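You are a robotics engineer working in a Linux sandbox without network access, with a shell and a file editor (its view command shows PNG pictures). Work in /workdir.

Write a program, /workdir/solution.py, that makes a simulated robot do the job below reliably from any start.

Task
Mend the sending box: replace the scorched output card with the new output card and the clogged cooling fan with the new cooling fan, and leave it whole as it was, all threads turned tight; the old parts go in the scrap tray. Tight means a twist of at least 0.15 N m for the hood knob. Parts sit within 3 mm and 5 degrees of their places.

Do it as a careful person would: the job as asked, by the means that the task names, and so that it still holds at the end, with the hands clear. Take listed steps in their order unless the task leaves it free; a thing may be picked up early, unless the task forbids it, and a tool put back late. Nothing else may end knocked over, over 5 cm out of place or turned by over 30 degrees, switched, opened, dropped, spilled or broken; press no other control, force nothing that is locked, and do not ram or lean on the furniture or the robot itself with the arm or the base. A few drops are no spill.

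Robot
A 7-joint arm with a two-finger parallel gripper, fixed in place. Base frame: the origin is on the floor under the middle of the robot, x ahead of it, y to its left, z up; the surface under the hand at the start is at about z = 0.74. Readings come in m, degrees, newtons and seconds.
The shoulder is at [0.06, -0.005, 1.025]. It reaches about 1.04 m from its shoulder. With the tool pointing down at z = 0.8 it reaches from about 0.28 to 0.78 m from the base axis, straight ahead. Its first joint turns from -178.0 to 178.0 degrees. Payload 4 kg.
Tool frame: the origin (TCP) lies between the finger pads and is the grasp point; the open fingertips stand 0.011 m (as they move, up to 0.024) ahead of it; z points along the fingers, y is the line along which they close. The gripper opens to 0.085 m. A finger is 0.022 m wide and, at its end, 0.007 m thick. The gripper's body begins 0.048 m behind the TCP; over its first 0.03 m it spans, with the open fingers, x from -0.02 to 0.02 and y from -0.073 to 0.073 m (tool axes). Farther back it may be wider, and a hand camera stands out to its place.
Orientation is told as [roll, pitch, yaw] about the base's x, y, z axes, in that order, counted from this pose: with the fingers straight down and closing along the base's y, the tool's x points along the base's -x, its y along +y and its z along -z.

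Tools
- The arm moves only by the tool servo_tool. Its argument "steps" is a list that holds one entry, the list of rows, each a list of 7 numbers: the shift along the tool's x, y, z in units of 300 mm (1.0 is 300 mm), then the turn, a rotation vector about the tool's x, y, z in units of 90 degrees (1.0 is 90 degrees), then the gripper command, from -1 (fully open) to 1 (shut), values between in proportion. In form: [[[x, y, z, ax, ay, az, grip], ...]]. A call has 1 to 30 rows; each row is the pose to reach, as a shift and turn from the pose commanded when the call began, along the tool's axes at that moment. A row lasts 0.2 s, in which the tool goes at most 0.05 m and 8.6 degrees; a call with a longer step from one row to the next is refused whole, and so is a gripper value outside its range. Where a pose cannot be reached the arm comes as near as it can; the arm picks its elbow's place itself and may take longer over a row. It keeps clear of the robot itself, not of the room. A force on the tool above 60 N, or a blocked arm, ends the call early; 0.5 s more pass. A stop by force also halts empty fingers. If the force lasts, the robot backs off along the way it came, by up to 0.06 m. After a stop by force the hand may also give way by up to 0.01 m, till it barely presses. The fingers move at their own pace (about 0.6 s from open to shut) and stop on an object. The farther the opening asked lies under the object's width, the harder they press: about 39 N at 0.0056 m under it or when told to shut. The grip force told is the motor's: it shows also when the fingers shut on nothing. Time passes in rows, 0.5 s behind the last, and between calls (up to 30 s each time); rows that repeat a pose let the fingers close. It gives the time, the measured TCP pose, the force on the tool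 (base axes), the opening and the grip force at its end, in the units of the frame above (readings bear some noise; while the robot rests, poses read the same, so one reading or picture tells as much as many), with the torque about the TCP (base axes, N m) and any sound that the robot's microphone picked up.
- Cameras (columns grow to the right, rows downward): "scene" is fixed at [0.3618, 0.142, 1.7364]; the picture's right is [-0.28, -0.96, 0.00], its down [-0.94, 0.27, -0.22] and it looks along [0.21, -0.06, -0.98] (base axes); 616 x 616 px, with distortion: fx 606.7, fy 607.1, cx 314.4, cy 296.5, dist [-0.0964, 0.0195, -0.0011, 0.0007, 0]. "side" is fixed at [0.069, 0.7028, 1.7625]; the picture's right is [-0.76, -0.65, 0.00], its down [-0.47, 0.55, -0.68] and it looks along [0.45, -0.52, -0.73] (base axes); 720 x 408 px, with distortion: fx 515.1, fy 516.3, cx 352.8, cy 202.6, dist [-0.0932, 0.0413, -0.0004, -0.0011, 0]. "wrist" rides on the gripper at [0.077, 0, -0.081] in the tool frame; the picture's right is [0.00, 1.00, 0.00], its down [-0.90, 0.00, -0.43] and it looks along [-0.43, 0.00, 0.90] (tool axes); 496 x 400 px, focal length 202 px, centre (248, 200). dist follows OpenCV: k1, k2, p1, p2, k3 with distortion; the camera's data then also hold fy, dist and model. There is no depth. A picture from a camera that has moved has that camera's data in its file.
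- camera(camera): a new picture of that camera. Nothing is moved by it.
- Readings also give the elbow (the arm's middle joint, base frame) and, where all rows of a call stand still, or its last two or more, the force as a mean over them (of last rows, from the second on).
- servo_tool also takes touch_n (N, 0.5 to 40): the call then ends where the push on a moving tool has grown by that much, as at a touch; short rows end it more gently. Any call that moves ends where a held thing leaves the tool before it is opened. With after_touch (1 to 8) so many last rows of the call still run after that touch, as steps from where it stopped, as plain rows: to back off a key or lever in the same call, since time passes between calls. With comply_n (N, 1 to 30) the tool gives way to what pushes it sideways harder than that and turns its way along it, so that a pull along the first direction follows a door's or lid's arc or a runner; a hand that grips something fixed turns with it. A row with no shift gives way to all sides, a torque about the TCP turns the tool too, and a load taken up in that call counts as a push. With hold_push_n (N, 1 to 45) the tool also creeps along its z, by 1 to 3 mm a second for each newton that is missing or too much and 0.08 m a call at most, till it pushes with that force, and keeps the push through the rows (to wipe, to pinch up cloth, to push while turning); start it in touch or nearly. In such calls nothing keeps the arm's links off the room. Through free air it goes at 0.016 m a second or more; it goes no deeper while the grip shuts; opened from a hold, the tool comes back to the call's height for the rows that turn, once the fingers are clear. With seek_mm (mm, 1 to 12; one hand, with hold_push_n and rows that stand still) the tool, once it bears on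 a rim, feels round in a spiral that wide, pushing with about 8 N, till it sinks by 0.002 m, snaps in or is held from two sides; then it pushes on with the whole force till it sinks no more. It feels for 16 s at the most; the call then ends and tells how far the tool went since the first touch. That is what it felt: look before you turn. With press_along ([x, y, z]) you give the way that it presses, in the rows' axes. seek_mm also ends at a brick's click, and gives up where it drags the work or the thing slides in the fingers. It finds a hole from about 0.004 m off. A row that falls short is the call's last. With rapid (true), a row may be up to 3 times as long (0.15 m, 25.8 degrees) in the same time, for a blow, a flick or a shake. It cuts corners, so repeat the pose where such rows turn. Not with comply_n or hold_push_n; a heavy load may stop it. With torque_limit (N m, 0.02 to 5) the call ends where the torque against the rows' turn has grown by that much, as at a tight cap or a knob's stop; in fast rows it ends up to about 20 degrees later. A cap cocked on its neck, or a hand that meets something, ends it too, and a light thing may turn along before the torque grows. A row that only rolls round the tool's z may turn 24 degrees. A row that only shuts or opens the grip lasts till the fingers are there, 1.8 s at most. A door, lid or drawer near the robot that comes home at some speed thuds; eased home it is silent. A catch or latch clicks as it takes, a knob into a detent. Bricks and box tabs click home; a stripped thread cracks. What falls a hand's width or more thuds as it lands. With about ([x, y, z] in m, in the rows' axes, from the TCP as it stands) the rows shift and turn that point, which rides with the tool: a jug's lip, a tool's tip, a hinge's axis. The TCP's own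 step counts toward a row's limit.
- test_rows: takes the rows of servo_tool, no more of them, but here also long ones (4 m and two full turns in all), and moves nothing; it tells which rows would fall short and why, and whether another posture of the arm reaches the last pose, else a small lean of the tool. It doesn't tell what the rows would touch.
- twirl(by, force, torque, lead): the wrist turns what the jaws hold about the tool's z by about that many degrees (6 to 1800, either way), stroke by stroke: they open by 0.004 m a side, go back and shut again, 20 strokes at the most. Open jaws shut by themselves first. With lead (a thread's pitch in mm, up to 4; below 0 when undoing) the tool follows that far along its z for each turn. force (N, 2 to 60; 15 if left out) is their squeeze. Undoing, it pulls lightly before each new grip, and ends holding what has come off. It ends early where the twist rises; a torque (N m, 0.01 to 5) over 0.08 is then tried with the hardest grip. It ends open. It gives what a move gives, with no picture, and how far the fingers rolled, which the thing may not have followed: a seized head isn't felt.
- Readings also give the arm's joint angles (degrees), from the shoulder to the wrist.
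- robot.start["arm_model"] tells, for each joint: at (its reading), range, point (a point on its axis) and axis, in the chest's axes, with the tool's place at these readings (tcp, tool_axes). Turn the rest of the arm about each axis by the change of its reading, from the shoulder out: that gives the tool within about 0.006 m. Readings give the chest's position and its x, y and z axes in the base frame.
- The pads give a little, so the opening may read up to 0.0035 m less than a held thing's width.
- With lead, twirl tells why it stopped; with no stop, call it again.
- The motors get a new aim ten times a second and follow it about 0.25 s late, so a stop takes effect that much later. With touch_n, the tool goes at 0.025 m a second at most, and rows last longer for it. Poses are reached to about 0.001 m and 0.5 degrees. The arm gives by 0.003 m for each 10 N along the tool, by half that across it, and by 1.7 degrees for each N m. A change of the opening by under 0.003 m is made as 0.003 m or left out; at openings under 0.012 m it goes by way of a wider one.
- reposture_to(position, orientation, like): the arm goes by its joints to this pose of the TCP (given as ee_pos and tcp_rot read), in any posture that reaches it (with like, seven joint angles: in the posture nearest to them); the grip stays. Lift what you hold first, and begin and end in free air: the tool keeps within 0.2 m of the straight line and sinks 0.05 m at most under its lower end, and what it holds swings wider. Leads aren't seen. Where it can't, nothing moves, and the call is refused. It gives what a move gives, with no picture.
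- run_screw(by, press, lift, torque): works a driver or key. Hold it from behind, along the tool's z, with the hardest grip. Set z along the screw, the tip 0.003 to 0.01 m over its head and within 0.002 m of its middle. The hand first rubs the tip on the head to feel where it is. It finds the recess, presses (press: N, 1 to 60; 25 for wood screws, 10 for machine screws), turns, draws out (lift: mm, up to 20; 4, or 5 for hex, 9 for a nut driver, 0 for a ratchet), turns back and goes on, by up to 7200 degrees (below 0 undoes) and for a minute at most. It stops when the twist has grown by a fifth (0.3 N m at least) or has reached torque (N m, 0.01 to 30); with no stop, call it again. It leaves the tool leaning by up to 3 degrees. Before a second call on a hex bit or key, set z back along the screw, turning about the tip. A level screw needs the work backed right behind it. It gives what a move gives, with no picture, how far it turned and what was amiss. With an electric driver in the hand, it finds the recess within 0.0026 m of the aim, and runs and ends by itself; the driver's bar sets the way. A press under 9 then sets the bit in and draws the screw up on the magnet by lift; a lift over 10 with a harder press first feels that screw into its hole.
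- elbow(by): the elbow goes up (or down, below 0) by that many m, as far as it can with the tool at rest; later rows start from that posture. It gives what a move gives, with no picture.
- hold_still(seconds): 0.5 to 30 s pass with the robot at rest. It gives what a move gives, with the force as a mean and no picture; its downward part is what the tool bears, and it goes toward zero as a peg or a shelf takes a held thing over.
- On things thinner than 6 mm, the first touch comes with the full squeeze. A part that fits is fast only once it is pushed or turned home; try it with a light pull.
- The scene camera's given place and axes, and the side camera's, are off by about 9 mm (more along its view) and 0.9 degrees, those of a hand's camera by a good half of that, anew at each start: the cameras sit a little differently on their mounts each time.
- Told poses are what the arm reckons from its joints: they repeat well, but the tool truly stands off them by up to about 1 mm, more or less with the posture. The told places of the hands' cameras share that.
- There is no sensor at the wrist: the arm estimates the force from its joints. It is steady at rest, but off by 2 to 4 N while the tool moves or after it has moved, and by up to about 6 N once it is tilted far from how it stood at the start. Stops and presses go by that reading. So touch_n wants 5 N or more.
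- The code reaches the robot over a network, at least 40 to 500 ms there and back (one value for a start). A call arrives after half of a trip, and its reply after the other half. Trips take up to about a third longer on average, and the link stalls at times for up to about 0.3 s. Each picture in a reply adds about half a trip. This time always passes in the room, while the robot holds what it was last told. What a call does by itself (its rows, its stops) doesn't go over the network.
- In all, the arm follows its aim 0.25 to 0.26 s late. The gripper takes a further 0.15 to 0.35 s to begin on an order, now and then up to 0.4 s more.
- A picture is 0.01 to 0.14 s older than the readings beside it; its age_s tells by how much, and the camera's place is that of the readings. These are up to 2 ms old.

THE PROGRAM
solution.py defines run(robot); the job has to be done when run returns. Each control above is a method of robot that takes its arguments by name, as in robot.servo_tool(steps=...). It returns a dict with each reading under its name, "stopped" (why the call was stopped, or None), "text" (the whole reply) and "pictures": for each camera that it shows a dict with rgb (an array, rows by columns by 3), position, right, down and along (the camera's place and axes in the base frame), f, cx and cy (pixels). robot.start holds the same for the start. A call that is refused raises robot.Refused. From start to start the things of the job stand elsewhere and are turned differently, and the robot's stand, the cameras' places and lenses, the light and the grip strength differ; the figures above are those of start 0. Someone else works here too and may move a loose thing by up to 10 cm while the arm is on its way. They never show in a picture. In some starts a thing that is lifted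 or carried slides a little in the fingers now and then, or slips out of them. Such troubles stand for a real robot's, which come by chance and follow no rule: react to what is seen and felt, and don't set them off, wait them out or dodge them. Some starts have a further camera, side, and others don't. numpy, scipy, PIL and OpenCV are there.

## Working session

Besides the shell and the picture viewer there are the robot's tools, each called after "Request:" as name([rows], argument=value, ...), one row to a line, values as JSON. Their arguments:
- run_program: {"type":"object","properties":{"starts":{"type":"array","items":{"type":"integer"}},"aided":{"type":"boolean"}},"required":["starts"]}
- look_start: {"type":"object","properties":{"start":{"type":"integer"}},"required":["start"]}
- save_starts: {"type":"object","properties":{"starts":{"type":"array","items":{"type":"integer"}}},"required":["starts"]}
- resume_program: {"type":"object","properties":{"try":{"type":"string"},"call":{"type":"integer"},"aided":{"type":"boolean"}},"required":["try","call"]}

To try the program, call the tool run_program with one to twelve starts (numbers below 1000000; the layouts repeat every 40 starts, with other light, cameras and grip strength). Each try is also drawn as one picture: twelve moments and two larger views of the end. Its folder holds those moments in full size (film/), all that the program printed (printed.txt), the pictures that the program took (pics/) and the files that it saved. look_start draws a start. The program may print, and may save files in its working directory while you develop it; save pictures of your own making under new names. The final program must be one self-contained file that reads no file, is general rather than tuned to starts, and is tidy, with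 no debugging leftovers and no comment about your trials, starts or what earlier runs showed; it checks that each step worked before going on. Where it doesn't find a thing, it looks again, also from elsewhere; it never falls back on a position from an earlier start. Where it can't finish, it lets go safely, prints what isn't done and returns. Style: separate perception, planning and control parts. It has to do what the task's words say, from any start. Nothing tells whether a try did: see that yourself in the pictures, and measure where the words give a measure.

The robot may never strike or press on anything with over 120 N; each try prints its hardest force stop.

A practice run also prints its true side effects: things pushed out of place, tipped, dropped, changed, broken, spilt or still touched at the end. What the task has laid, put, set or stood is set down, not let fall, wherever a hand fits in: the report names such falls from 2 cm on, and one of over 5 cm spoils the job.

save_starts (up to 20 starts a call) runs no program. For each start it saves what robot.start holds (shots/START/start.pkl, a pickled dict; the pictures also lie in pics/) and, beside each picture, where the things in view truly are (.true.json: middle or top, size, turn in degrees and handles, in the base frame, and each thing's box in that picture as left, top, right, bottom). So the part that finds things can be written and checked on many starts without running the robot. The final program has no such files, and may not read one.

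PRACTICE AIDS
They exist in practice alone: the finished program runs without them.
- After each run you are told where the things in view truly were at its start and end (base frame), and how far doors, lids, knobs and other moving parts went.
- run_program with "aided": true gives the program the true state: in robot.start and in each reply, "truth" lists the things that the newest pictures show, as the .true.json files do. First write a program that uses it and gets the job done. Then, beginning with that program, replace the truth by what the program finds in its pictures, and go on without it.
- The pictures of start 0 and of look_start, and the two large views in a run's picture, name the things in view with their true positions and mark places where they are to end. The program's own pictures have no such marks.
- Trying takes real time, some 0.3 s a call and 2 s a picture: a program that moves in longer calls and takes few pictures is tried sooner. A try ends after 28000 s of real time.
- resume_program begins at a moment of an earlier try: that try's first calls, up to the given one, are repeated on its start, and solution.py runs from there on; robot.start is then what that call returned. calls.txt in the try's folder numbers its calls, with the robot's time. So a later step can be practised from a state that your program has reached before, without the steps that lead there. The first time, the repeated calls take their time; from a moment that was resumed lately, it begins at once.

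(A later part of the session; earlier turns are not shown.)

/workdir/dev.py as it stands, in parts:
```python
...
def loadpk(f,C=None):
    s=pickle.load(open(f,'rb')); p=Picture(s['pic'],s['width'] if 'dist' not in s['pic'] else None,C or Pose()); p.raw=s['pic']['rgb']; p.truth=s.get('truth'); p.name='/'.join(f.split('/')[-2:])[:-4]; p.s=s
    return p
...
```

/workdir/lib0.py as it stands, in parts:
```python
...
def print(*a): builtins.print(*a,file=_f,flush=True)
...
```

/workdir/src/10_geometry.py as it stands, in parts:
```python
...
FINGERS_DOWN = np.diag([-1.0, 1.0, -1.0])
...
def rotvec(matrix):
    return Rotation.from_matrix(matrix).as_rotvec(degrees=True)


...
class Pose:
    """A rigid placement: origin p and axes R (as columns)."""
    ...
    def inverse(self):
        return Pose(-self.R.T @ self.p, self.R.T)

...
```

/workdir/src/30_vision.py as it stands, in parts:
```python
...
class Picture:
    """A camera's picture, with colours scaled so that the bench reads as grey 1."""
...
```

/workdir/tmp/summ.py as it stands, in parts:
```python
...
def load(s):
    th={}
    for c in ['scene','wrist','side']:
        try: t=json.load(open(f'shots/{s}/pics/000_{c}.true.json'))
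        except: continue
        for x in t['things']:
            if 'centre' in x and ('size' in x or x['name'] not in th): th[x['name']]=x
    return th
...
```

```bash
cd /workdir && cat src/00_head.py src/10_geometry.py src/20_shapes.py src/30_vision.py
```

```text
"""Mend the sending box: swap the scorched output card and the clogged cooling fan.

The file has five parts: geometry, the shapes of the things, perception, planning and control.
The job itself, at the end, strings them together and checks each step.
"""
import itertools

import cv2
import numpy as np
from scipy import ndimage
from scipy.optimize import least_squares
from scipy.spatial.transform import Rotation


# ======================================================================
# Geometry
# ======================================================================

UP = np.array([0.0, 0.0, 1.0])
FINGERS_DOWN = np.diag([-1.0, 1.0, -1.0])


def vec(*values):
    return np.array(values, dtype=float)


def unit(v):
    return v / max(np.linalg.norm(v), 1e-12)


def wrap(angle, period=360.0):
    return (angle + period / 2) % period - period / 2


def turn(rotvec):
    """Rotation matrix of a rotation vector in degrees."""
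    return Rotation.from_rotvec(rotvec, degrees=True).as_matrix()


def rotvec(matrix):
    return Rotation.from_matrix(matrix).as_rotvec(degrees=True)


def about_z(angle):
    return turn([0.0, 0.0, angle])


def heading(v):
    return float(np.degrees(np.arctan2(v[1], v[0])))


def angle_between(a, b):
    return float(np.degrees(np.arccos(np.clip(unit(a) @ unit(b), -1.0, 1.0))))


class Pose:
    """A rigid placement: origin p and axes R (as columns)."""

    def __init__(self, p=(0.0, 0.0, 0.0), R=None):
        self.p = np.array(p, dtype=float)
        self.R = np.eye(3) if R is None else np.array(R, dtype=float)

    def __matmul__(self, other):
        return Pose(self.p + self.R @ other.p, self.R @ other.R)

    def inverse(self):
        return Pose(-self.R.T @ self.p, self.R.T)

    def to_world(self, points):
        return np.asarray(points, dtype=float) @ self.R.T + self.p

    def to_local(self, points):
        return (np.asarray(points, dtype=float) - self.p) @ self.R

    def shifted(self, by):
        return Pose(self.p + by, self.R)

    def raised(self, by):
        return self.shifted(UP * by)

    def at_height(self, z):
        return self.raised(z - self.p[2])

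    def nudged(self, step):
        """The pose after a small step (x, y, z in mm, then turns in degrees) along its own axes."""
        return self @ Pose(np.asarray(step[:3]) / 1000, turn(step[3:]))

    def gap(self, other):
        """Distance (m) and angle (degrees) to another pose."""
        return (float(np.linalg.norm(other.p - self.p)),
                float(np.linalg.norm(rotvec(self.R.T @ other.R))))

    @property
    def yaw(self):
        return heading(self.R[:, 0])


def standing(p, yaw=0.0):
    return Pose(p, about_z(yaw))


def hand_pose(p, yaw, lean=(0.0, 0.0)):
    """Tool pose with the fingers down, turned by yaw and then tipped by a level rotation vector."""
    return Pose(p, turn([lean[0], lean[1], 0.0]) @ about_z(yaw) @ FINGERS_DOWN)


def lean_toward(direction, angle):
    """Level rotation vector that swings the fingertips toward a compass direction (degrees)."""
    return angle * vec(np.sin(np.radians(direction)), -np.cos(np.radians(direction)))


def yaw_and_lean(pose):
    fingers = pose.R[:, 2]
    lean = lean_toward(heading(fingers), angle_between(fingers, -UP))
    upright = turn([-lean[0], -lean[1], 0.0]) @ pose.R @ FINGERS_DOWN
    return heading(upright[:, 0]), lean


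# ======================================================================
# Shapes of the things (m). Each thing's origin is the middle of its foot.
# ======================================================================

class Prism:
    """An upright convex prism whose outline shows as a step in one colour feature."""

    def __init__(self, corners, low, high, feature=None):
        corners = np.asarray(corners, dtype=float)
        count = len(corners)
        sides = np.roll(corners, -1, axis=0) - corners
        outward = np.c_[sides[:, 1], -sides[:, 0], np.zeros(count)]
        outward /= np.linalg.norm(outward, axis=1, keepdims=True)
        self.feature = feature
        self.points = np.r_[np.c_[corners, np.full(count, low)], np.c_[corners, np.full(count, high)]]
        self.normals = np.r_[outward, [-UP, UP]]
        self.offsets = np.r_[np.sum(outward[:, :2] * corners, axis=1), -low, high]
        edges = []
        for i in range(count):
            j = (i + 1) % count
            edges += [(i, j, i, count), (count + i, count + j, i, count + 1), (j, count + j, i, j)]
        self.edges = np.array(edges)

    def outline(self, eye):
        """Ends of the edges that bound the prism as seen from eye."""
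        facing = self.normals @ eye > self.offsets
        rim = self.edges[facing[self.edges[:, 2]] != facing[self.edges[:, 3]]]
        return self.points[rim[:, 0]], self.points[rim[:, 1]]

    def hides(self, eye, points, grown=0.0):
        """Which of the points lie in or behind the prism as seen from eye."""
        room = self.offsets + grown - self.normals @ eye
        rate = (points - eye) @ self.normals.T
        with np.errstate(divide="ignore", invalid="ignore"):
            crossing = room / rate
        enter = np.where(rate < 0, crossing, 0.0).max(axis=1)
        leave = np.where(rate > 0, crossing, 1.0).min(axis=1)
        return np.maximum(enter, 0.0) < np.minimum(leave, 1.0)

    def distance(self, points):
        """A lower bound of each point's distance to the prism, negative inside."""
        return (points @ self.normals.T - self.offsets).max(axis=1)


def block(width, length, low, high, feature=None, at=(0.0, 0.0)):
    corners = vec((-1, -1), (1, -1), (1, 1), (-1, 1)) * (width / 2, length / 2) + at
    return Prism(corners, low, high, feature)


def cylinder(radius, low, high, feature=None, at=(0.0, 0.0), sides=24):
    angles = np.arange(sides) * 2 * np.pi / sides
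    return Prism(radius * np.c_[np.cos(angles), np.sin(angles)] + at, low, high, feature)


def fingertip_lead(opening):
    """How far the fingertips stand ahead of the grasp point; they swing forward as they close."""
    return float(np.sqrt(0.05715 ** 2 - (opening / 2 - 0.0053) ** 2)) - 0.0327


def hand_shape(opening):
    """Blocks in the tool frame that enclose the fingers and the gripper's body."""
    tip, half = fingertip_lead(opening), opening / 2
    parts = [block(0.076, 0.146, -0.20, -0.078), block(0.040, 0.146, -0.078, -0.048)]
    for side in (-1, 1):
        for width, inner, outer, low, high in ((0.022, 0.0, 0.008, tip - 0.038, tip),
                                               (0.016, 0.0, 0.018, tip - 0.038, tip - 0.008),
                                               (0.040, 0.0, 0.032, -0.048, tip - 0.034),
                                               (0.036, 0.0, 0.052, -0.048, tip - 0.042)):
            outer = min(half + outer, 0.075)
            parts.append(block(width, outer - half - inner, low, high,
                               at=(0.0, side * (half + inner + outer) / 2)))
    return parts


# ======================================================================
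# Perception: pictures and the fitting of shapes to them
# ======================================================================

CAMERA_TILT = np.radians(25.5)
CAMERA_MOUNT = Pose((0.077, 0.0, -0.081),
                    np.c_[(0, 1, 0), (-np.cos(CAMERA_TILT), 0, -np.sin(CAMERA_TILT)),
                          (-np.sin(CAMERA_TILT), 0, np.cos(CAMERA_TILT))])
FEATURES = {"dark": vec(-1, -1, -1) / 3, "bright": vec(1, 1, 1) / 3, "blue": vec(-1, 0, 1),
            "yellow": vec(0.5, 0.5, -1), "green": vec(-1, 1.5, -0.5), "red": vec(1, -0.5, -0.5)}


class Picture:
    """A camera's picture, with colours scaled so that the bench reads as grey 1."""

    def __init__(self, data, opening=None, mount_error=Pose()):
        axes = Rotation.from_matrix(np.c_[data["right"], data["down"], data["along"]]).as_matrix()
        self.told = Pose(data["position"], axes)
        self.eye = self.told @ mount_error
        self.tool = None if opening is None else self.told @ CAMERA_MOUNT.inverse()
        self.opening = opening
        self.focal = vec(data["f"], data.get("fy", data["f"]))
        self.centre = vec(data["cx"], data["cy"]) - 0.5
        self.distortion = np.asarray(data.get("dist", np.zeros(5)), dtype=float)
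        rgb = np.asarray(data["rgb"], dtype=np.float32)
        self.rgb = rgb / self._grey(rgb)
        self.size = vec(rgb.shape[1], rgb.shape[0])
        self._features = {}

    @staticmethod
    def _grey(rgb):
        pixels = rgb[::4, ::4].reshape(-1, 3) + 1
        level = pixels.mean(axis=1)
        pixels = pixels[level > 0.5 * np.percentile(level, 80)]
        tint = np.log(pixels / pixels.mean(axis=1, keepdims=True))
        usual = np.zeros(3)
        for spread in (0.35, 0.2, 0.1):
            near = np.linalg.norm(tint - usual, axis=1) < spread
            if near.sum() > 50:
                usual, chosen = np.median(tint[near], axis=0), pixels[near]
            elif spread == 0.35:
                chosen = pixels
        return np.median(chosen, axis=0).astype(np.float32)

    def feature(self, name):
        if name not in self._features:
            self._features[name] = self.rgb @ FEATURES[name].astype(np.float32)
        return self._features[name]

    def pixels(self, points):
        """Where points given in the camera's frame show."""
        flat = points[:, :2] / np.maximum(points[:, 2:], 1e-3)
        if self.distortion.any():
            k1, k2, p1, p2, k3 = self.distortion
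            x, y = np.clip(flat, -1.2, 1.2).T
            r2 = x * x + y * y
            radial = 1 + r2 * (k1 + r2 * (k2 + r2 * k3))
            flat = np.c_[x * radial + 2 * p1 * x * y + p2 * (r2 + 2 * x * x),
                         y * radial + p1 * (r2 + 2 * y * y) + 2 * p2 * x * y]
        return flat * self.focal + self.centre

    def project(self, points):
        return self.pixels(self.eye.to_local(np.atleast_2d(points)))

    def on_level(self, pixels, z):
        """The points at height z that show at these pixels."""
        flat = (np.atleast_2d(pixels) - self.centre) / self.focal
        if self.distortion.any():
            flat = cv2.undistortPoints(flat[:, None], np.eye(3), self.distortion)[:, 0]
        rays = np.c_[flat, np.ones(len(flat))] @ self.eye.R.T
        return self.eye.p + rays * ((z - self.eye.p[2]) / np.minimum(rays[:, 2:], -1e-3))

    def within(self, pixels, border=3):
        return np.all((pixels >= border) & (pixels <= self.size - 1 - border), axis=1)

    def behind_hand(self, points, grown=0.001):
        """Which points of the room the robot's own hand hides from its camera."""
        hidden = np.zeros(len(points), dtype=bool)
        if self.tool is not None:
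            eye, points = self.tool.to_local(self.eye.p), self.tool.to_local(points)
            for part in hand_shape(self.opening):
                hidden |= part.hides(eye, points, grown)
        return hidden

    def shows(self, points, covers=()):
        """Which points of the room are in the picture and behind neither the hand nor the covers."""
        local = self.eye.to_local(points)
        seen = (local[:, 2] > 0.02) & self.within(self.pixels(local)) & ~self.behind_hand(points)
        for shape, pose in covers:
            eye, inside = pose.to_local(self.eye.p), pose.to_local(points)
            for part in shape:
                seen &= ~part.hides(eye, inside, 0.001)
        return seen

    @staticmethod
    def sample(image, pixels):
        pixels = np.asarray(pixels, dtype=float)
        return ndimage.map_coordinates(image, [pixels[..., 1], pixels[..., 0]], order=1, mode="nearest")

    def colours(self, points):
        pixels = self.project(points)
        return np.stack([self.sample(self.rgb[..., c], pixels) for c in range(3)], axis=-1)


def outline_points(picture, shape, pose, covers=(), spacing=3.0):
    """Visible points on a shape's outline: (points in its frame, pixels, inward normals, features)."""
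    eye = pose.to_local(picture.eye.p)
    points, pixels, normals, features = [np.zeros((0, 3))], [np.zeros((0, 2))], [np.zeros((0, 2))], []
    for part in shape:
        if part.feature is None:
            continue
        starts, ends = part.outline(eye)
        a, b = picture.project(pose.to_world(starts)), picture.project(pose.to_world(ends))
        lengths = np.minimum(np.linalg.norm(b - a, axis=1), 500.0)
        counts = np.maximum(lengths / spacing, 1).astype(int)
        edge = np.repeat(np.arange(len(counts)), counts)
        share = (np.arange(len(edge)) - np.repeat(np.cumsum(counts) - counts, counts) + 0.5) / counts[edge]
        at = starts[edge] + (ends - starts)[edge] * share[:, None]
        along = (b - a)[edge] / np.maximum(lengths[edge], 1e-6)[:, None]
        inward = along[:, ::-1] * (1, -1)
        where = picture.project(pose.to_world(at))
        middle = picture.project(pose.to_world(part.points.mean(axis=0)))
        inward *= np.sign(np.sum((middle - where) * inward, axis=1))[:, None]
        keep = picture.shows(pose.to_world(at), covers)
        for other in shape:
            if other is not part:
                keep &= ~other.hides(eye, at + 0.0008 * (eye - at) / np.linalg.norm(eye - at, axis=1)[:, None], 0.0003)
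        points.append(at[keep])
        pixels.append(where[keep])
        normals.append(inward[keep])
        features += [part.feature] * int(keep.sum())
    return np.vstack(points), np.vstack(pixels), np.vstack(normals), np.array(features)


def edge_offsets(picture, pixels, normals, features, reach):
    """For each outline pixel: how far inward its feature rises most steeply, and by how much."""
    pitch = 0.5
    steps = np.arange(-reach - 1.5, reach + 1.5 + pitch / 2, pitch)
    along = normals[:, ::-1] * (1, -1)
    profiles = np.zeros((len(pixels), len(steps)))
    for name in set(features):
        rows = features == name
        line = pixels[rows, None] + steps[None, :, None] * normals[rows, None]
        profiles[rows] = np.mean([picture.sample(picture.feature(name), line + side * along[rows, None])
                                  for side in (-1.0, 0.0, 1.0)], axis=0)
    slope = ndimage.gaussian_filter1d(profiles, 0.7 / pitch, axis=1, order=1, mode="nearest") / pitch
    peaks = (slope[:, 1:-1] >= slope[:, :-2]) & (slope[:, 1:-1] > slope[:, 2:])
    inner = steps[1:-1]
    score = np.where(peaks & (np.abs(inner) <= reach), slope[:, 1:-1], 0.0) * np.exp(-0.5 * (inner / reach) ** 2)
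    best = score.argmax(axis=1)
    rows = np.arange(len(pixels))
    before, peak, after = (slope[rows, best + k] for k in range(3))
    offset = inner[best] + pitch * 0.5 * (before - after) / np.minimum(before - 2 * peak + after, -1e-9)
    found = score[rows, best] > 0
    return np.where(found, offset, 0.0), np.where(found, peak, 0.0)


class Fit:
    """Result of a fit: the parameters, the share of the outline that was found, and its length."""

    def __init__(self, x, support, count, spread):
        self.x, self.support, self.count, self.spread = x, support, count, spread
        self.pose = None


def fit_outline(pictures, shape, place, doubt, reaches, covers=(), mount=None):
    """Fit parameters x so that the shape at place(x, picture) lies on the pictures' edges.

    doubt holds how far each parameter may well be from 0; reaches are the search widths in pixels
    of the successive rounds. With mount, mount(x) is the hand camera's place on its mount.
    """
    doubt = np.asarray(doubt, dtype=float)
    x, weakest = np.zeros(len(doubt)), 0.02
    support, count, spread = 0.0, 0, doubt

    def seen_from_eye(x, picture):
        eye = picture.eye if mount is None else picture.told @ mount(x)
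        return eye.inverse() @ place(x, picture)

    for reach in reaches:
        matches, count = [], 0
        for picture in pictures:
            if mount is not None:
                picture.eye = picture.told @ mount(x)
            points, pixels, normals, features = outline_points(picture, shape, place(x, picture), covers)
            if len(points):
                offset, strength = edge_offsets(picture, pixels, normals, features, reach)
                weight = np.clip((strength - weakest) / 0.05, 0.0, 1.0)
                matches.append((picture, points, normals, np.sum(pixels * normals, axis=1) + offset, weight))
                count += len(points)
        if count < 8:
            return Fit(x, 0.0, count, doubt)
        weights = np.concatenate([match[4] for match in matches])

        def misses(x):
            return np.concatenate([
                np.sum(picture.pixels(seen_from_eye(x, picture).to_world(points)) * normals, axis=1) - goal
                for picture, points, normals, goal, _ in matches])

        scale = max(0.5, reach / 4)
        miss = misses(x)
        slopes = np.stack([(misses(x + 0.01 * axis) - miss) / 0.01 for axis in np.eye(len(x))], axis=1)
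        step = np.zeros(len(x))
        for width in (4 * scale, 2 * scale, scale, scale, scale):
            trust = weights / (1 + ((miss + slopes @ step) / width) ** 2) ** 2 / (2 * scale) ** 2
            normal = slopes.T @ (slopes * trust[:, None]) + np.diag(doubt ** -2.0)
            step = -np.linalg.solve(normal, slopes.T @ (trust * miss) + x / doubt ** 2)
        x = x + step
        support = float(np.mean((np.abs(miss + slopes @ step) < 1.0) & (weights > 0.2)))
        spread = np.sqrt(np.diag(np.linalg.inv(normal)))
    return Fit(x, support, count, spread)
```

```bash
cd /workdir && cat dev.py tmp/t1.py tmp/gather.py; nproc; free -g
```

```text
import glob,pickle,json,sys,os
for f in sorted(glob.glob('/workdir/src/*.py')): exec(compile(open(f).read(),f,'exec'))
def loadpk(f,C=None):
    s=pickle.load(open(f,'rb')); p=Picture(s['pic'],s['width'] if 'dist' not in s['pic'] else None,C or Pose()); p.raw=s['pic']['rgb']; p.truth=s.get('truth'); p.name='/'.join(f.split('/')[-2:])[:-4]; p.s=s
    return p
def tr(p,name,near=None):
    c=[x for x in p.truth if x['name']==name and 'centre' in x]
    if near is not None and c: return min(c,key=lambda x:np.linalg.norm(x['centre']-near))
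    return c[0] if c else None
def draw(p,items,sc=3,crop=None,hand=False,gain=None):
    im=np.clip(p.rgb[:,:,::-1]*(gain or 150),0,255).astype(np.uint8)
    im=cv2.resize(im,None,fx=sc,fy=sc,interpolation=cv2.INTER_CUBIC)
    for shape,pose in items:
        pts,px,n,f=outline_points(p,shape,pose)
        if len(px):
            off,st=edge_offsets(p,px,n,f,2)
            for q,o,s in zip(px,off,st): cv2.circle(im,tuple(np.round(((q+0.5)*sc-0.5)*16).astype(int)),14,(0,255,0) if abs(o)<1 and s>0.03 else (0,0,255),-1,cv2.LINE_AA,4)
    if hand:
        for part in hand_shape(p.opening)[1:]:
            a,b=part.outline(p.tool.to_local(p.eye.p))
            for u,v in zip(p.project(p.tool.to_world(a)),p.project(p.tool.to_world(b))): cv2.line(im,tuple(((u+.5)*sc).astype(int)),tuple(((v+.5)*sc).astype(int)),(255,255,0),1)
    if crop is not None: x0,y0,x1,y1=crop; im=im[int(y0*sc):int(y1*sc),int(x0*sc):int(x1*sc)]
    im=np.ascontiguousarray(im); cv2.putText(im,getattr(p,'name',''),(4,14),0,0.45,(0,255,255),1)
    return im
def tile(ims,cols,out='/workdir/tmp/a.png'):
    H=max(i.shape[0] for i in ims); W=max(i.shape[1] for i in ims)
    ims=[cv2.copyMakeBorder(i,0,H-i.shape[0],0,W-i.shape[1],0) for i in ims]
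    while len(ims)%cols: ims.append(np.zeros_like(ims[0]))
    cv2.imwrite(out,np.vstack([np.hstack(ims[i:i+cols]) for i in range(0,len(ims),cols)]))
np.set_printoptions(precision=3,suppress=True,linewidth=160)
exec(open('/workdir/dev.py').read())
import time
for s in (1,9,11,12):
    P=[loadpk(f) for f in sorted(glob.glob(f'runs/012_start{s}/*_cal.pkl'))]
    p=P[0]; T=Pose(p.s['p'],p.s['R']); m=T.inverse()@p.told; print('mount',m.p*1000,rotvec(CAMERA_MOUNT.R.T@m.R))
    h=tr(p,'sending box hood'); B=standing([*h['centre'][:2],0.74],h['yaw']+90)
    shape=[block(0.128,0.188,0,0.007,'dark'),block(0.12,0.18,0.007,0.075,'blue'),block(0.03,0.10,0.075,0.087,'dark'),cylinder(0.014,0.087,0.104,'yellow')]
    t=time.time()
    f=fit_outline(P,shape,lambda x,p:B.nudged([*x[:3],0,0,x[3]]),[10,10,0.3,3,6,6,6,1,1,1],[20,12,8,4,2,2],mount=lambda x:Pose().nudged(x[4:]))
    print(s,f.x,f.support,f.count,f.spread,time.time()-t)
    if s==1: tile([draw(p,[(shape,B.nudged([*f.x[:3],0,0,f.x[3]]))],2,hand=True) for p in (P[1],P[5])],2)
import pickle, builtins
_f=open('log.txt','a')
def log(*a): builtins.print(*a,file=_f,flush=True)
SH=vec(0.06,-0.005,1.025)
def reach(P): return np.linalg.norm(P.p-0.3095*P.R[:,2]-SH)
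def az(p): return heading(p-SH)
class Arm:
    def __init__(s,robot):
        s.robot=robot; s.take(robot.start); s.aim=s.pose; s.opening=0.085; s.T={}; s.n=0; s.see(robot.start)
    def take(s,o):
        s.o=o; s.pose=Pose(o['ee_pos'],Rotation.from_euler('xyz',o['tcp_rot'],degrees=True).as_matrix()@FINGERS_DOWN)
    def note(s,tag):
        o=s.o
        extra=[l for l in o['text'].split('\n') if not l.startswith(('chest','elbow','joint','time_s','ee_pos','tcp_rot','ft_force','torque','width','grip_force','mean force'))]
        log(tag,o['time_s'],'p',o['ee_pos'],'r',o['tcp_rot'],'F',o['ft_force'],'w',o['width'],o['grip_force'],'q',o['joint angles'][2],o['joint angles'][6],' | '.join(extra)[:200])
    def see(s,o):
        for x in o.get('truth') or []:
            if 'centre' in x and 'yaw' in x:
                n=x['name']
                if n=='output card' and x['centre'][2]>0.775 and x['centre'][2]<0.782 and abs(x['yaw']-s.T['sending box hood']['yaw'])<2: n='installed'
                s.T[n]=x
    def follow(s,poses,**kw):
        i=0
        while i<len(poses):
            rows=[]; inv=s.aim.inverse()
            while i<len(poses) and len(rows)<30:
                d=inv@poses[i]; rv=rotvec(d.R)
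                if rows and np.linalg.norm(rv)>165: break
                rows.append([float(v) for v in (*(d.p/0.3),*(rv/90),np.clip(1-2*s.opening/0.085,-1,1))]); i+=1
            s.take(s.robot.servo_tool(steps=[rows],**kw)); s.aim=poses[i-1]
            if s.o['stopped']: s.aim=s.pose; break
        s.note('move')
        if abs(s.o['ft_force'][2])<5: s.aim=s.pose
    def move(s,G,step=0.04,hold=0,w=None,**kw):
        if w is not None: s.opening=w
        y0,l0=yaw_and_lean(s.aim); y1,l1=yaw_and_lean(G)
        q7=s.o['joint angles'][6]; m0=az(s.aim.p)+180+q7; y0=m0+wrap(y0-m0); m1=az(G.p)+180; y1=m1+wrap(y1-m1)
        if abs(wrap(y1-y0))<3: y1=y0+wrap(y1-y0)
        n=int(np.ceil(max(1,np.linalg.norm(G.p-s.aim.p)/step,(abs(y1-y0)+np.linalg.norm(l1-l0))/8)))
        P=[hand_pose(s.aim.p+(G.p-s.aim.p)*t,y0+(y1-y0)*t,l0+(l1-l0)*t) for t in np.arange(1,n+1)/n]
        s.follow(P+[P[-1]]*hold,**kw)
    def settle(s,G):
        for k in range(4):
            d,a=s.pose.gap(G); log('   settle',round(d*1000,2),round(a,2))
            if d<0.00025 and a<0.2: break
            s.move(G,hold=1)
    def grip(s,w): s.opening=w; s.follow([s.aim]*2)
    def snap(s,name,cam='wrist'):
        o=s.robot.camera(camera=cam); s.see(o); s.n+=1
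        pickle.dump({'pic':o['pictures'][cam],'p':s.pose.p,'R':s.pose.R,'width':s.o['width'],'truth':o.get('truth')},open(f'{s.n:02d}_{name}.pkl','wb'))
    def c(s,n): return vec(*s.T[n]['centre'])
    def fit(s,G):
        while reach(G)>0.727: G=G.shifted(-0.004*unit((G.p-SH)*[1,1,0]))
        return G
    def travel(s,G,z=0.89,**kw):
        if s.aim.p[2]<z-0.005: s.move(s.fit(s.aim.at_height(z)),step=0.025)
        s.move(s.fit(G.at_height(max(z,G.p[2]))),**kw)
        if G.p[2]<z: s.move(s.fit(G),step=0.025)
def pick_yaw(y,p): return y if abs(wrap(y-az(p)-180))<=90 else y+180
def run(robot):
    a=Arm(robot)
    k=a.c('hood knob'); yb=a.T['sending box hood']['yaw']+90; B=standing([k[0],k[1],0.74],yb); A=az(k)
    for i,(dy,z,ln) in enumerate([(60,0.93,0),(120,0.89,0),(180,0.89,0),(240,0.89,0),(300,0.89,0),(300,0.90,25),(270,0.90,-20)]):
        G=hand_pose([k[0],k[1],z],A+dy,lean_toward(A+dy,ln)); a.travel(G,z=0.92 if i==0 else 0.88); a.snap(f'cal')
    a.snap('scene','scene')
    for pt,dy in [((0.0,0.12),90),((-0.08,-0.12),270)]:
        p=B.to_world([*pt,0.26]); a.travel(hand_pose(p,yb+dy)); a.snap('survey')
    f=a.c('cooling fan'); fy=pick_yaw(a.T['cooling fan']['yaw'],f); a.travel(hand_pose(f+[0,0,0.10],fy)); a.snap('fan')
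    a.move(a.fit(hand_pose(f+[0,0,0.065],fy))); a.snap('fan')
    c=a.c('output card'); cy=pick_yaw(a.T['output card']['yaw'],c); a.travel(hand_pose(c+[0,0,0.10],cy)); a.snap('card')
    a.move(a.fit(hand_pose(c+[0,0,0.10],az(c)+45))); a.snap('card')
    Y=pick_yaw(yb+90,k)
    a.travel(hand_pose(k+[0,0,0.045],Y),w=0.0)
    a.move(hand_pose(k+[0,0,0.025],Y),step=0.002,touch_n=6); a.note('TOUCH')
    a.move(hand_pose(k+[0,0,0.045],Y)); a.grip(0.05)
    G=hand_pose([k[0],k[1],0.853],Y); a.move(G,step=0.01); a.settle(G); a.snap('knobpre')
    for i in range(5):
        a.take(robot.twirl(by=-1800,lead=-1.0)); a.aim=a.pose; a.note('twirl')
        if a.o['stopped']: break
    a.opening=0
    a.move(a.aim.raised(0.03),step=0.01); a.snap('knobheld')
    kp=B.to_world([-0.16,-0.07,0.0]); 
    a.travel(hand_pose(kp+[0,0,0.04],Y)); a.move(hand_pose(kp+[0,0,0.02],Y),step=0.002,touch_n=6); a.grip(0.055); a.snap('knobdown')
    a.travel(hand_pose([k[0],k[1],0.875],Y)); a.snap('hood')
    G=hand_pose([k[0],k[1],0.841],Y); a.move(G,step=0.01); a.settle(G); a.grip(0)
    a.move(G.raised(0.02),step=0.005); a.move(G.raised(0.10),step=0.015); a.snap('hoodheld')
    hp=B.to_world([-0.16,-0.235,0.0])
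    a.travel(hand_pose(hp+[0,0,0.105],Y),z=0.94); a.move(hand_pose(hp+[0,0,0.085],Y),step=0.002,touch_n=6); a.grip(0.055); a.snap('hooddown')
    a.travel(hand_pose(B.to_world([0,0.0,0.15]),Y),w=0.085); a.snap('open')
    a.travel(hand_pose(B.to_world([-0.02,0.046,0.15]),yb+(45 if wrap(Y-yb)>0 else -45))); a.snap('open')
    a.snap('scene','scene')
    o=a.c('scorched output card'); log('SCORCHED',B.to_local(o))
    a.travel(hand_pose(o+[0,0,0.07],Y),w=0.025); a.snap('oldcard')
    G=hand_pose(o+[0,0,0.032],Y); a.move(G,step=0.01); a.settle(G); a.grip(0)
    a.move(G.raised(0.03),step=0.002); a.snap('oldcardheld')
    tp=a.c('scrap tray'); t1=tp+B.R@[0.04,0,0]
    a.travel(hand_pose(t1+[0,0,0.06],Y)); a.move(hand_pose(t1+[0,0,0.03],Y),step=0.002,touch_n=6); a.grip(0.03); a.travel(hand_pose(tp+[0,0,0.13],Y),w=0.085); a.snap('tray')
    c=a.c('output card'); cy=pick_yaw(a.T['output card']['yaw'],c); G=hand_pose(c+[0,0,0.033],cy)
    if reach(G.raised(0.025))<0.73:
        a.travel(G.raised(0.04),w=0.025); a.snap('card')
        c=a.c('output card'); cy=pick_yaw(a.T['output card']['yaw'],c); G=hand_pose(c+[0,0,0.033],cy)
        a.move(G.raised(0.025)); a.move(G,step=0.01); a.settle(G); a.snap('cardpre'); a.grip(0); a.move(G.raised(0.025),step=0.005); a.snap('cardheld')
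        G=hand_pose(o+[0,0,0.033],Y); a.travel(G.raised(0.05)); a.snap('cardheld'); a.move(G.raised(0.018),step=0.01); a.settle(G.raised(0.018)); a.snap('cardover')
        a.move(G.raised(-0.002),step=0.001,touch_n=6); a.note('SLOT')
        for i in range(8):
            a.aim=a.aim if i else a.pose; P=a.aim.raised(-0.003); a.follow([P]*2); a.aim=P
            if 'snap' in a.o['text'] or a.o['ft_force'][2]>45: break
        a.grip(0.025); a.aim=a.pose; a.move(G.raised(0.04),step=0.01); a.snap('cardin')
    o=B.to_world([0,-0.062,0.04])
    a.travel(hand_pose(o+[0,0,0.07],Y),w=0.07); a.snap('oldfan')
    G=hand_pose(o+[0,0,0.029],Y); a.move(G,step=0.01); a.settle(G); a.grip(0)
    a.move(G.raised(0.03),step=0.004); a.snap('oldfanheld')
    t1=tp+B.R@[-0.04,0,0]
    a.travel(hand_pose(t1+[0,0,0.06],Y)); a.move(hand_pose(t1+[0,0,0.03],Y),step=0.002,touch_n=6); a.grip(0.07); a.travel(hand_pose(tp+[0,0,0.13],Y),w=0.085); a.snap('tray')
    f=a.c('cooling fan'); fy=pick_yaw(a.T['cooling fan']['yaw'],f); G=hand_pose(f+[0,0,0.029],fy)
    if reach(G.raised(0.025))<0.73:
        a.travel(G.raised(0.04),w=0.07); a.snap('fan')
        f=a.c('cooling fan'); fy=pick_yaw(a.T['cooling fan']['yaw'],f); G=hand_pose(f+[0,0,0.029],fy)
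        a.move(G.raised(0.025)); a.move(G,step=0.01); a.snap('fanpre'); a.grip(0); a.move(G.raised(0.025),step=0.005); a.snap('fanheld')
        G=hand_pose(o+[0,0,0.029],Y); a.travel(G.raised(0.05)); a.snap('fanheld'); a.move(G.raised(0.02),step=0.01); a.settle(G.raised(0.02)); a.snap('fanover')
        a.move(G.raised(-0.004),step=0.002,touch_n=6); a.note('SOCKET')
        a.grip(0.07); a.move(G.raised(0.05),step=0.01); a.snap('fanin')
    a.travel(hand_pose(hp+[0,0,0.14],Y),w=0.055); a.snap('hoodparked')
    a.travel(hand_pose(kp+[0,0,0.07],Y),w=0.055); a.snap('knobparked')
    a.snap('scene','scene')
2
               total        used        free      shared  buff/cache   available
Mem:               3           0           3           0           0           3
Swap:              0           0           0
```

View /workdir/start0/pics/000_scene.png

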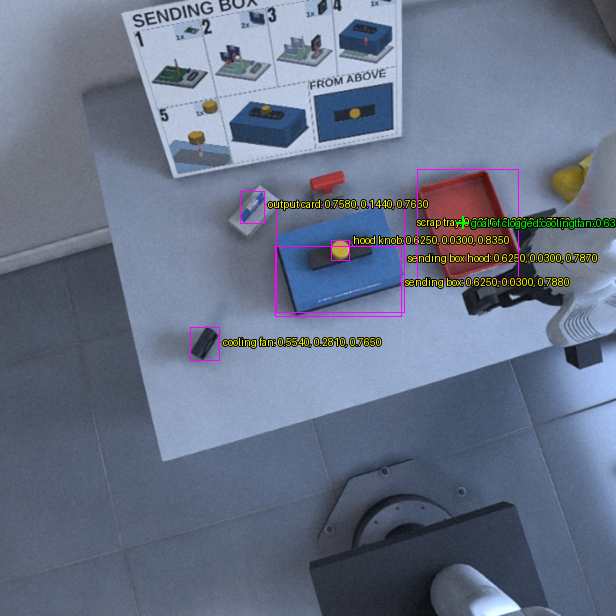

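```bash
cd /workdir && cat > tmp/t2.py <<'EOF'
exec(open('/workdir/dev.py').read())
for s in (1,9,11,12):
    L=[]
    for f in sorted(glob.glob(f'runs/012_start{s}/*.pkl')):
        p=loadpk(f)
        if p.tool is None: continue
        T=Pose(p.s['p'],p.s['R']); m=T.inverse()@p.told; L.append([*(m.p*1000),*rotvec(CAMERA_MOUNT.R.T@m.R)])
    L=np.array(L); print(s,L.mean(0),L.std(0))
    st=pickle.load(open(f'shots/{s}/start.pkl','rb'))
    T=Pose(st['ee_pos'],Rotation.from_euler('xyz',st['tcp_rot'],degrees=True).as_matrix()@FINGERS_DOWN)
    p=Picture(st['pictures']['wrist'],st['width']); m=T.inverse()@p.told; print('  start',m.p*1000,rotvec(CAMERA_MOUNT.R.T@m.R))
print(st.keys()); print({k:v for k,v in st['pictures']['wrist'].items() if k!='rgb'})
print(st['text'])
EOF
python3 tmp/t2.py; cat shots/1/pics/000_scene.true.json 2>/dev/null | head -50 || ls shots/1/*
```

```text
1 [ 76.803   0.379 -80.95   -0.029  -0.051   0.015] [0.487 0.457 0.264 0.057 0.074 0.055]
  start [ 75.961  -0.251 -81.134] [ 0.101 -0.056  0.043]
9 [ 77.219   0.389 -80.862  -0.071  -0.04    0.033] [0.392 0.675 0.313 0.119 0.086 0.055]
  start [ 76.059   0.6   -81.033] [ 0.08  -0.152 -0.034]
11 [ 77.129   0.415 -80.845   0.017   0.011  -0.021] [0.661 0.658 0.274 0.048 0.084 0.066]
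  start [ 76.8  -1.  -81.1] [-0.004 -0.011  0.01 ]
12 [ 76.674  -0.232 -80.755   0.019  -0.005   0.015] [0.897 0.634 0.229 0.049 0.04  0.043]
  start [ 76.157   0.866 -80.733] [ 0.006 -0.012  0.026]
dict_keys(['stopped', 'text', 'time_s', 'ee_pos', 'tcp_rot', 'ft_force', 'torque', 'width', 'grip_force', 'joint angles', 'elbow', 'chest position', 'chest axes', 'pictures', 'arm_model'])
{'position': array([ 0.325, -0.222,  1.179]), 'right': array([-0.003,  1.   , -0.   ]), 'down': array([0.902, 0.003, 0.432]), 'along': array([ 0.432,  0.001, -0.902]), 'f': 202.2, 'cx': 248.0, 'cy': 200.0, 'age_s': 0.047}
time_s: 0.0
ee_pos: [0.4017, -0.223, 1.0988]
tcp_rot: [0.0, -0.1, 0.2]
ft_force: [0.0, 0.0, 0.0]
torque: [0.0, 0.0, -0.02]
width: 0.0852
grip_force: 0.1
joint angles: [-8.7, 13.7, 32.6, 82.7, -7.4, 85.6, -138.6]
elbow: [0.1611, -0.0221, 1.433]
chest position: [-0.0001, 0.0001, 1.0248]
chest axes: [[1.0, 0.0004, 0.0], [-0.0004, 1.0, 0.0], [0.0, 0.0, 1.0]]
{"time_s": 0.0, "things": [{"name": "cooling fan", "centre": [0.74, 0.087, 0.765], "size": [0.015, 0.05, 0.05], "yaw": 163.0, "tilt": 0, "foot_top_z": [0.74, 0.79], "box": [396, 262, 431, 297]}, {"name": "sending box hood", "centre": [0.625, 0.03, 0.787], "size": [0.18, 0.12, 0.08], "yaw": -90.0, "tilt": 0, "foot_top_z": [0.747, 0.827], "box": [258, 197, 394, 350]}, {"name": "output card", "centre": [0.708, 0.222, 0.766], "size": [0.056, 0.008, 0.045], "yaw": -108.0, "tilt": 1, "foot_top_z": [0.744, 0.789], "box": [421, 177, 452, 207]}, {"name": "hood knob", "centre": [0.625, 0.03, 0.835], "size": [0.028, 0.028, 0.017], "yaw": -90.0, "tilt": 0, "foot_top_z": [0.827, 0.844], "box": [317, 256, 337, 278]}, {"name": "scrap tray", "top": [0.63, -0.205, 0.744], "size": [0.124, 0.164], "yaw": -90.0}, {"name": "scrap tray", "centre":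 [0.63, -0.205, 0.755], "size": [0.13, 0.17, 0.03], "yaw": -90.0, "tilt": 0, "foot_top_z": [0.74, 0.77], "box": [179, 352, 321, 486]}, {"name": "sending box", "centre": [0.625, 0.03, 0.788], "size": [0.188, 0.128, 0.096], "yaw": -90.0, "tilt": 0, "foot_top_z": [0.74, 0.836], "box": [259, 244, 392, 354]}, {"name": "module puller", "centre": [0.76, 0.01, 0.772], "size": [0.032, 0.06, 0.064], "yaw": 180.0, "tilt": 0, "foot_top_z": [0.74, 0.804], "box": [381, 310, 418, 354]}, {"name": "cloth", "centre": [0.612, -0.471, 0.762], "corners": [[0.505, -0.424, 0.745], [0.619, -0.565, 0.753], [0.689, -0.521, 0.763], [0.667, -0.385, 0.744]], "top_z": 0.799, "own_corners": [[0.505, -0.424, 0.745], [0.555, -0.495, 0.741], [0.656, -0.557, 0.741], [0.617, -0.411, 0.742]], "lies_open": 0.23, "box": [98, 507, 218, 624]}]}
```

```bash
cd /workdir && cat > tmp/t2.py <<'EOF'
exec(open('/workdir/dev.py').read())
np.set_printoptions(precision=6)
L=[]
for s in range(40):
    st=pickle.load(open(f'shots/{s}/start.pkl','rb'))
    T=Pose(st['ee_pos'],Rotation.from_euler('xyz',st['tcp_rot'],degrees=True).as_matrix()@FINGERS_DOWN)
    p=Picture(st['pictures']['wrist'],st['width']); m=T.inverse()@p.told; L.append([*(m.p*1000),*rotvec(CAMERA_MOUNT.R.T@m.R)])
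    if s<3: print(st['pictures']['wrist']['position'],st['pictures']['wrist']['down'],st['ee_pos'])
L=np.array(L); np.set_printoptions(precision=2); print(L[:12]); print(L.mean(0),L.std(0))
print(st['arm_model'])
EOF
python3 tmp/t2.py; cat lib0.py; head -c 1500 runs/012_start1/calls.txt; ls runs/012_start1 runs/012_start1/pics | head -60; cat runs/012_start1/pics/$(ls runs/012_start1/pics | grep json | head -1)
```

```text
[ 0.3693 -0.113   1.1795] [ 0.9022 -0.0006  0.4313] [0.4454, -0.1135, 1.0988]
[ 0.4556 -0.1133  1.0998] [0.9026 0.0009 0.4305] [0.5317, -0.1125, 1.0188]
[0.3824 0.032  1.1505] [ 0.9025 -0.0001  0.4307] [0.459, 0.0329, 1.0695]
[[ 76.1    0.5  -80.7   -0.05   0.05   0.03]
 [ 75.96  -0.25 -81.13   0.1   -0.06   0.04]
 [ 76.46  -0.9  -81.13   0.09   0.08   0.01]
 [ 77.6   -0.4  -80.6    0.03   0.1   -0.09]
 [ 76.16   1.23 -81.13   0.05  -0.1   -0.06]
 [ 76.5   -0.6  -80.8   -0.04  -0.02  -0.08]
 [ 76.2    0.2  -81.    -0.05   0.05  -0.09]
 [ 77.2    1.3  -80.7    0.01  -0.04   0.  ]
 [ 76.3   -0.6  -80.7    0.    -0.01   0.  ]
 [ 76.06   0.6  -81.03   0.08  -0.15  -0.03]
 [ 77.5   -0.6  -80.9   -0.05  -0.04   0.  ]
 [ 76.8   -1.   -81.1   -0.    -0.01   0.01]]
[ 76.73   0.   -80.74   0.02  -0.    -0.01] [0.67 0.75 1.   0.05 0.07 0.06]
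{'at': [16.03, 17.04, 51.91, 91.42, -13.7, 78.24, -142.52], 'range': [[-175.0, 175.0], [-126.0, 126.0], [-175.0, 175.0], [2.0, 145.0], [-175.0, 175.0], [-117.0, 117.0], [-175.0, 175.0]], 'point': [[0.06, 0.0, -0.1284], [0.0615, -0.0052, 0.0], [0.1225, 0.0057, 0.2011], [0.1853, 0.0279, 0.4008], [0.3508, -0.0911, 0.3567], [0.4332, -0.1541, 0.3351], [0.4333, -0.1537, 0.1676]], 'axis': [[0.0, 0.0, 1.0], [-0.2761, 0.9611, 0.0], [-0.2817, -0.0809, -0.9561], [0.5529, 0.8007, -0.2307], [-0.7769, 0.5954, 0.2045], [0.6085, 0.7936, 0.0012], [-0.0002, -0.0014, 1.0]], 'slides': [False, False, False, False, False, False, False], 'tcp': [0.4333, -0.1535, 0.0256], 'tool_axes': [[-1.0, 0.0001, -0.0002], [0.0001, 1.0, 0.0014], [0.0002, 0.0014, -1.0]]}
import numpy as np, pickle, cv2
from scipy.spatial.transform import Rotation as Rot
import builtins
_f=open('log.txt','a')
def print(*a): builtins.print(*a,file=_f,flush=True)
R0=np.diag([-1.,1.,-1.])
def rpy2R(r): return Rot.from_euler('xyz',r,degrees=True).as_matrix()@R0
def R2rpy(R): return Rot.from_matrix(R@R0.T).as_euler('xyz',degrees=True)
def down(yaw,pitch=0,roll=0): return rpy2R([roll,pitch,yaw])
def gcmd(w): return float(np.clip(1-2*w/0.085,-1,1))
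class Arm:
    def __init__(s,robot):
        s.r=robot; s.last=robot.start; s.sync(); s.g=-1.0 if robot.start['grip_force']<5 else 1.0; s.n=0
        if robot.start['grip_force']<5: s.g=gcmd(robot.start['width'])
    def sync(s):
        s.p=np.array(s.last['ee_pos']); s.R=rpy2R(s.last['tcp_rot'])
    def log(s,tag,o,full=False):
        s.last=o
        extra=[l for l in o['text'].split('\n') if not l.startswith(('chest','elbow','joint','time_s','ee_pos','tcp_rot','ft_force','torque','width','grip_force','mean force'))]
        print(tag,o['time_s'],'p',o['ee_pos'],'r',o['tcp_rot'],'F',o['ft_force'],'T',o['torque'],'w',o['width'],o['grip_force'],'q7',o.get('joint angles')[6],' | '.join(extra)[:220])
        return o
    def move(s,p=None,R=None,g=None,v=0.04,w=8.0,hold=0,full=False,**kw):
        p=s.p if p is None else np.array(p,float); R=s.R if R is None else R
        if g is not None: s.g=g
        d=p-s.p; rv=Rot.from_matrix(s.R.T@R).as_rotvec(degrees=True)
        n=max(1,int(np.ceil(max(np.linalg.norm(d)/v,np.linalg.norm(rv)/w))))
        p0,Rs=s.p.copy(),s.R.copy()
        poses=[(p0+d*k/n,Rs@Rot.from_rotvec(rv*k/n,degrees=True).as_matrix()) for k in range(1,n+1)]
        poses+=[poses[-1]]*hold
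        for i in range(0,len(poses),30):
            ch=poses[i:i+30]
            rows=[[*(s.R.T@(a-s.p)/0.3),*(Rot.from_matrix(s.R.T@b).as_rotvec(degrees=True)/90),s.g] for a,b in ch]
            o=s.r.servo_tool(steps=[[[float(x) for x in r] for r in rows]],**kw)
            s.p,s.R=ch[-1]
            s.log('move',o,full or bool(o['stopped']))
            if o['stopped']: s.sync(); break
        return o
    def snap(s,name,cam='wrist'):
        o=s.r.camera(camera=cam)
        pic=o['pictures'][cam]
        pickle.dump({'pic':pic,'pos':s.last['ee_pos'],'rot':s.last['tcp_rot'],'width':s.last['width'],'truth':o.get('truth')},open(f'{name}.pkl','wb'))
        cv2.imwrite(f'{name}.png',pic['rgb'][:,:,::-1])
        return o
def truth(o):
    t=o['truth']
    return {x['name']:x for x in t if 'centre' in x}

def show(o,*names):
    for x in o['truth']:
        if any(n in x['name'] for n in names): print('   ',x['name'],x.get('centre'),x.get('yaw'),x.get('tilt'),x.get('foot_top_z'))
def Rz(a): return Rot.from_euler('z',a,degrees=True).as_matrix()
1 2.5 s servo_tool
2 2.5 s camera
3 4.7 s servo_tool
4 4.8 s camera
5 7.2 s servo_tool
6 7.2 s camera
7 9.4 s servo_tool
8 9.5 s camera
9 11.7 s servo_tool
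10 11.8 s camera
11 13.4 s servo_tool
12 13.4 s camera
13 16.0 s servo_tool
14 16.1 s camera
15 16.2 s camera
16 21.4 s servo_tool
17 22.7 s servo_tool
18 22.8 s camera
19 27.6 s servo_tool
20 28.6 s servo_tool
21 28.6 s camera
22 32.0 s servo_tool
23 33.0 s servo_tool
24 33.0 s camera
25 33.8 s servo_tool
26 33.9 s camera
27 35.1 s servo_tool
28 38.1 s servo_tool
29 39.0 s servo_tool
30 39.1 s camera
31 43.9 s servo_tool
32 45.0 s servo_tool
33 45.1 s camera
34 45.9 s servo_tool
35 50.5 s servo_tool
36 52.2 s servo_tool
37 53.0 s servo_tool
38 55.5 s servo_tool
39 56.5 s servo_tool
40 58.0 s servo_tool
41 59.2 s servo_tool
42 60.2 s servo_tool
43 61.1 s servo_tool
44 62.1 s servo_tool
45 63.0 s servo_tool
46 63.1 s camera
47 129.5 s twirl
48 198.2 s twirl
49 267.4 s twirl
50 286.1 s twirl
51 287.5 s servo_tool
52 287.6 s camera
53 290.8 s servo_tool
54 292.4 s servo_tool
55 294.2 s servo_tool
56 295.6 s servo_tool
57 295.7 s camera
58 297.3 s servo_tool
59 299.0 s servo_tool
60 299.8 s servo_tool
61 299.9 s camera
62 301.2 s servo_tool
63 302.8 s servo_tool
64 304.4 s servo_tool
65 306.1 s servo_tool
66 306.2 s camera
67 308.4 s servo_tool
68 310.0 s servo_tool
69 312.2 s servo_tool
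70 313.6 s servo_tool
71 313.7 s camera
72 314.9 s servo_tool
73 317.1 s servo_tool
74 317.1 s camera
75 318.9 s servo_tool
76 319.0 s cameraruns/012_start1:
01_cal.pkl
02_cal.pkl
03_cal.pkl
04_cal.pkl
05_cal.pkl
06_cal.pkl
07_cal.pkl
08_scene.pkl
09_survey.pkl
10_survey.pkl
11_fan.pkl
12_fan.pkl
13_card.pkl
14_card.pkl
15_knobpre.pkl
16_knobheld.pkl
17_knobdown.pkl
18_hood.pkl
19_hoodheld.pkl
20_hooddown.pkl
21_open.pkl
22_open.pkl
23_scene.pkl
24_oldcard.pkl
25_oldcardheld.pkl
26_tray.pkl
27_card.pkl
28_cardpre.pkl
29_cardheld.pkl
30_cardheld.pkl
31_cardover.pkl
32_cardin.pkl
33_oldfan.pkl
34_oldfanheld.pkl
35_tray.pkl
36_fan.pkl
37_fanpre.pkl
38_fanheld.pkl
39_fanheld.pkl
40_fanover.pkl
41_fanin.pkl
42_hoodparked.pkl
43_knobparked.pkl
44_scene.pkl
calls.txt
film
film.png
log.txt
pics
printed.txt
solution.py

runs/012_start1/pics:
000_scene.json
000_scene.png
000_side.json
000_side.png
000_wrist.json
000_wrist.png
{"position": [0.6961, -0.1188, 1.7012], "right": [0.888, 0.4598, 0.0], "down": [0.4541, -0.877, -0.1571], "along": [-0.0723, 0.1395, -0.9876], "f": 646.0, "cx": 314.4, "cy": 296.5, "fy": 646.5, "dist": [-0.0964, 0.0195, -0.0011, 0.0007, 0], "model": "radial", "age_s": 0.031}
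```

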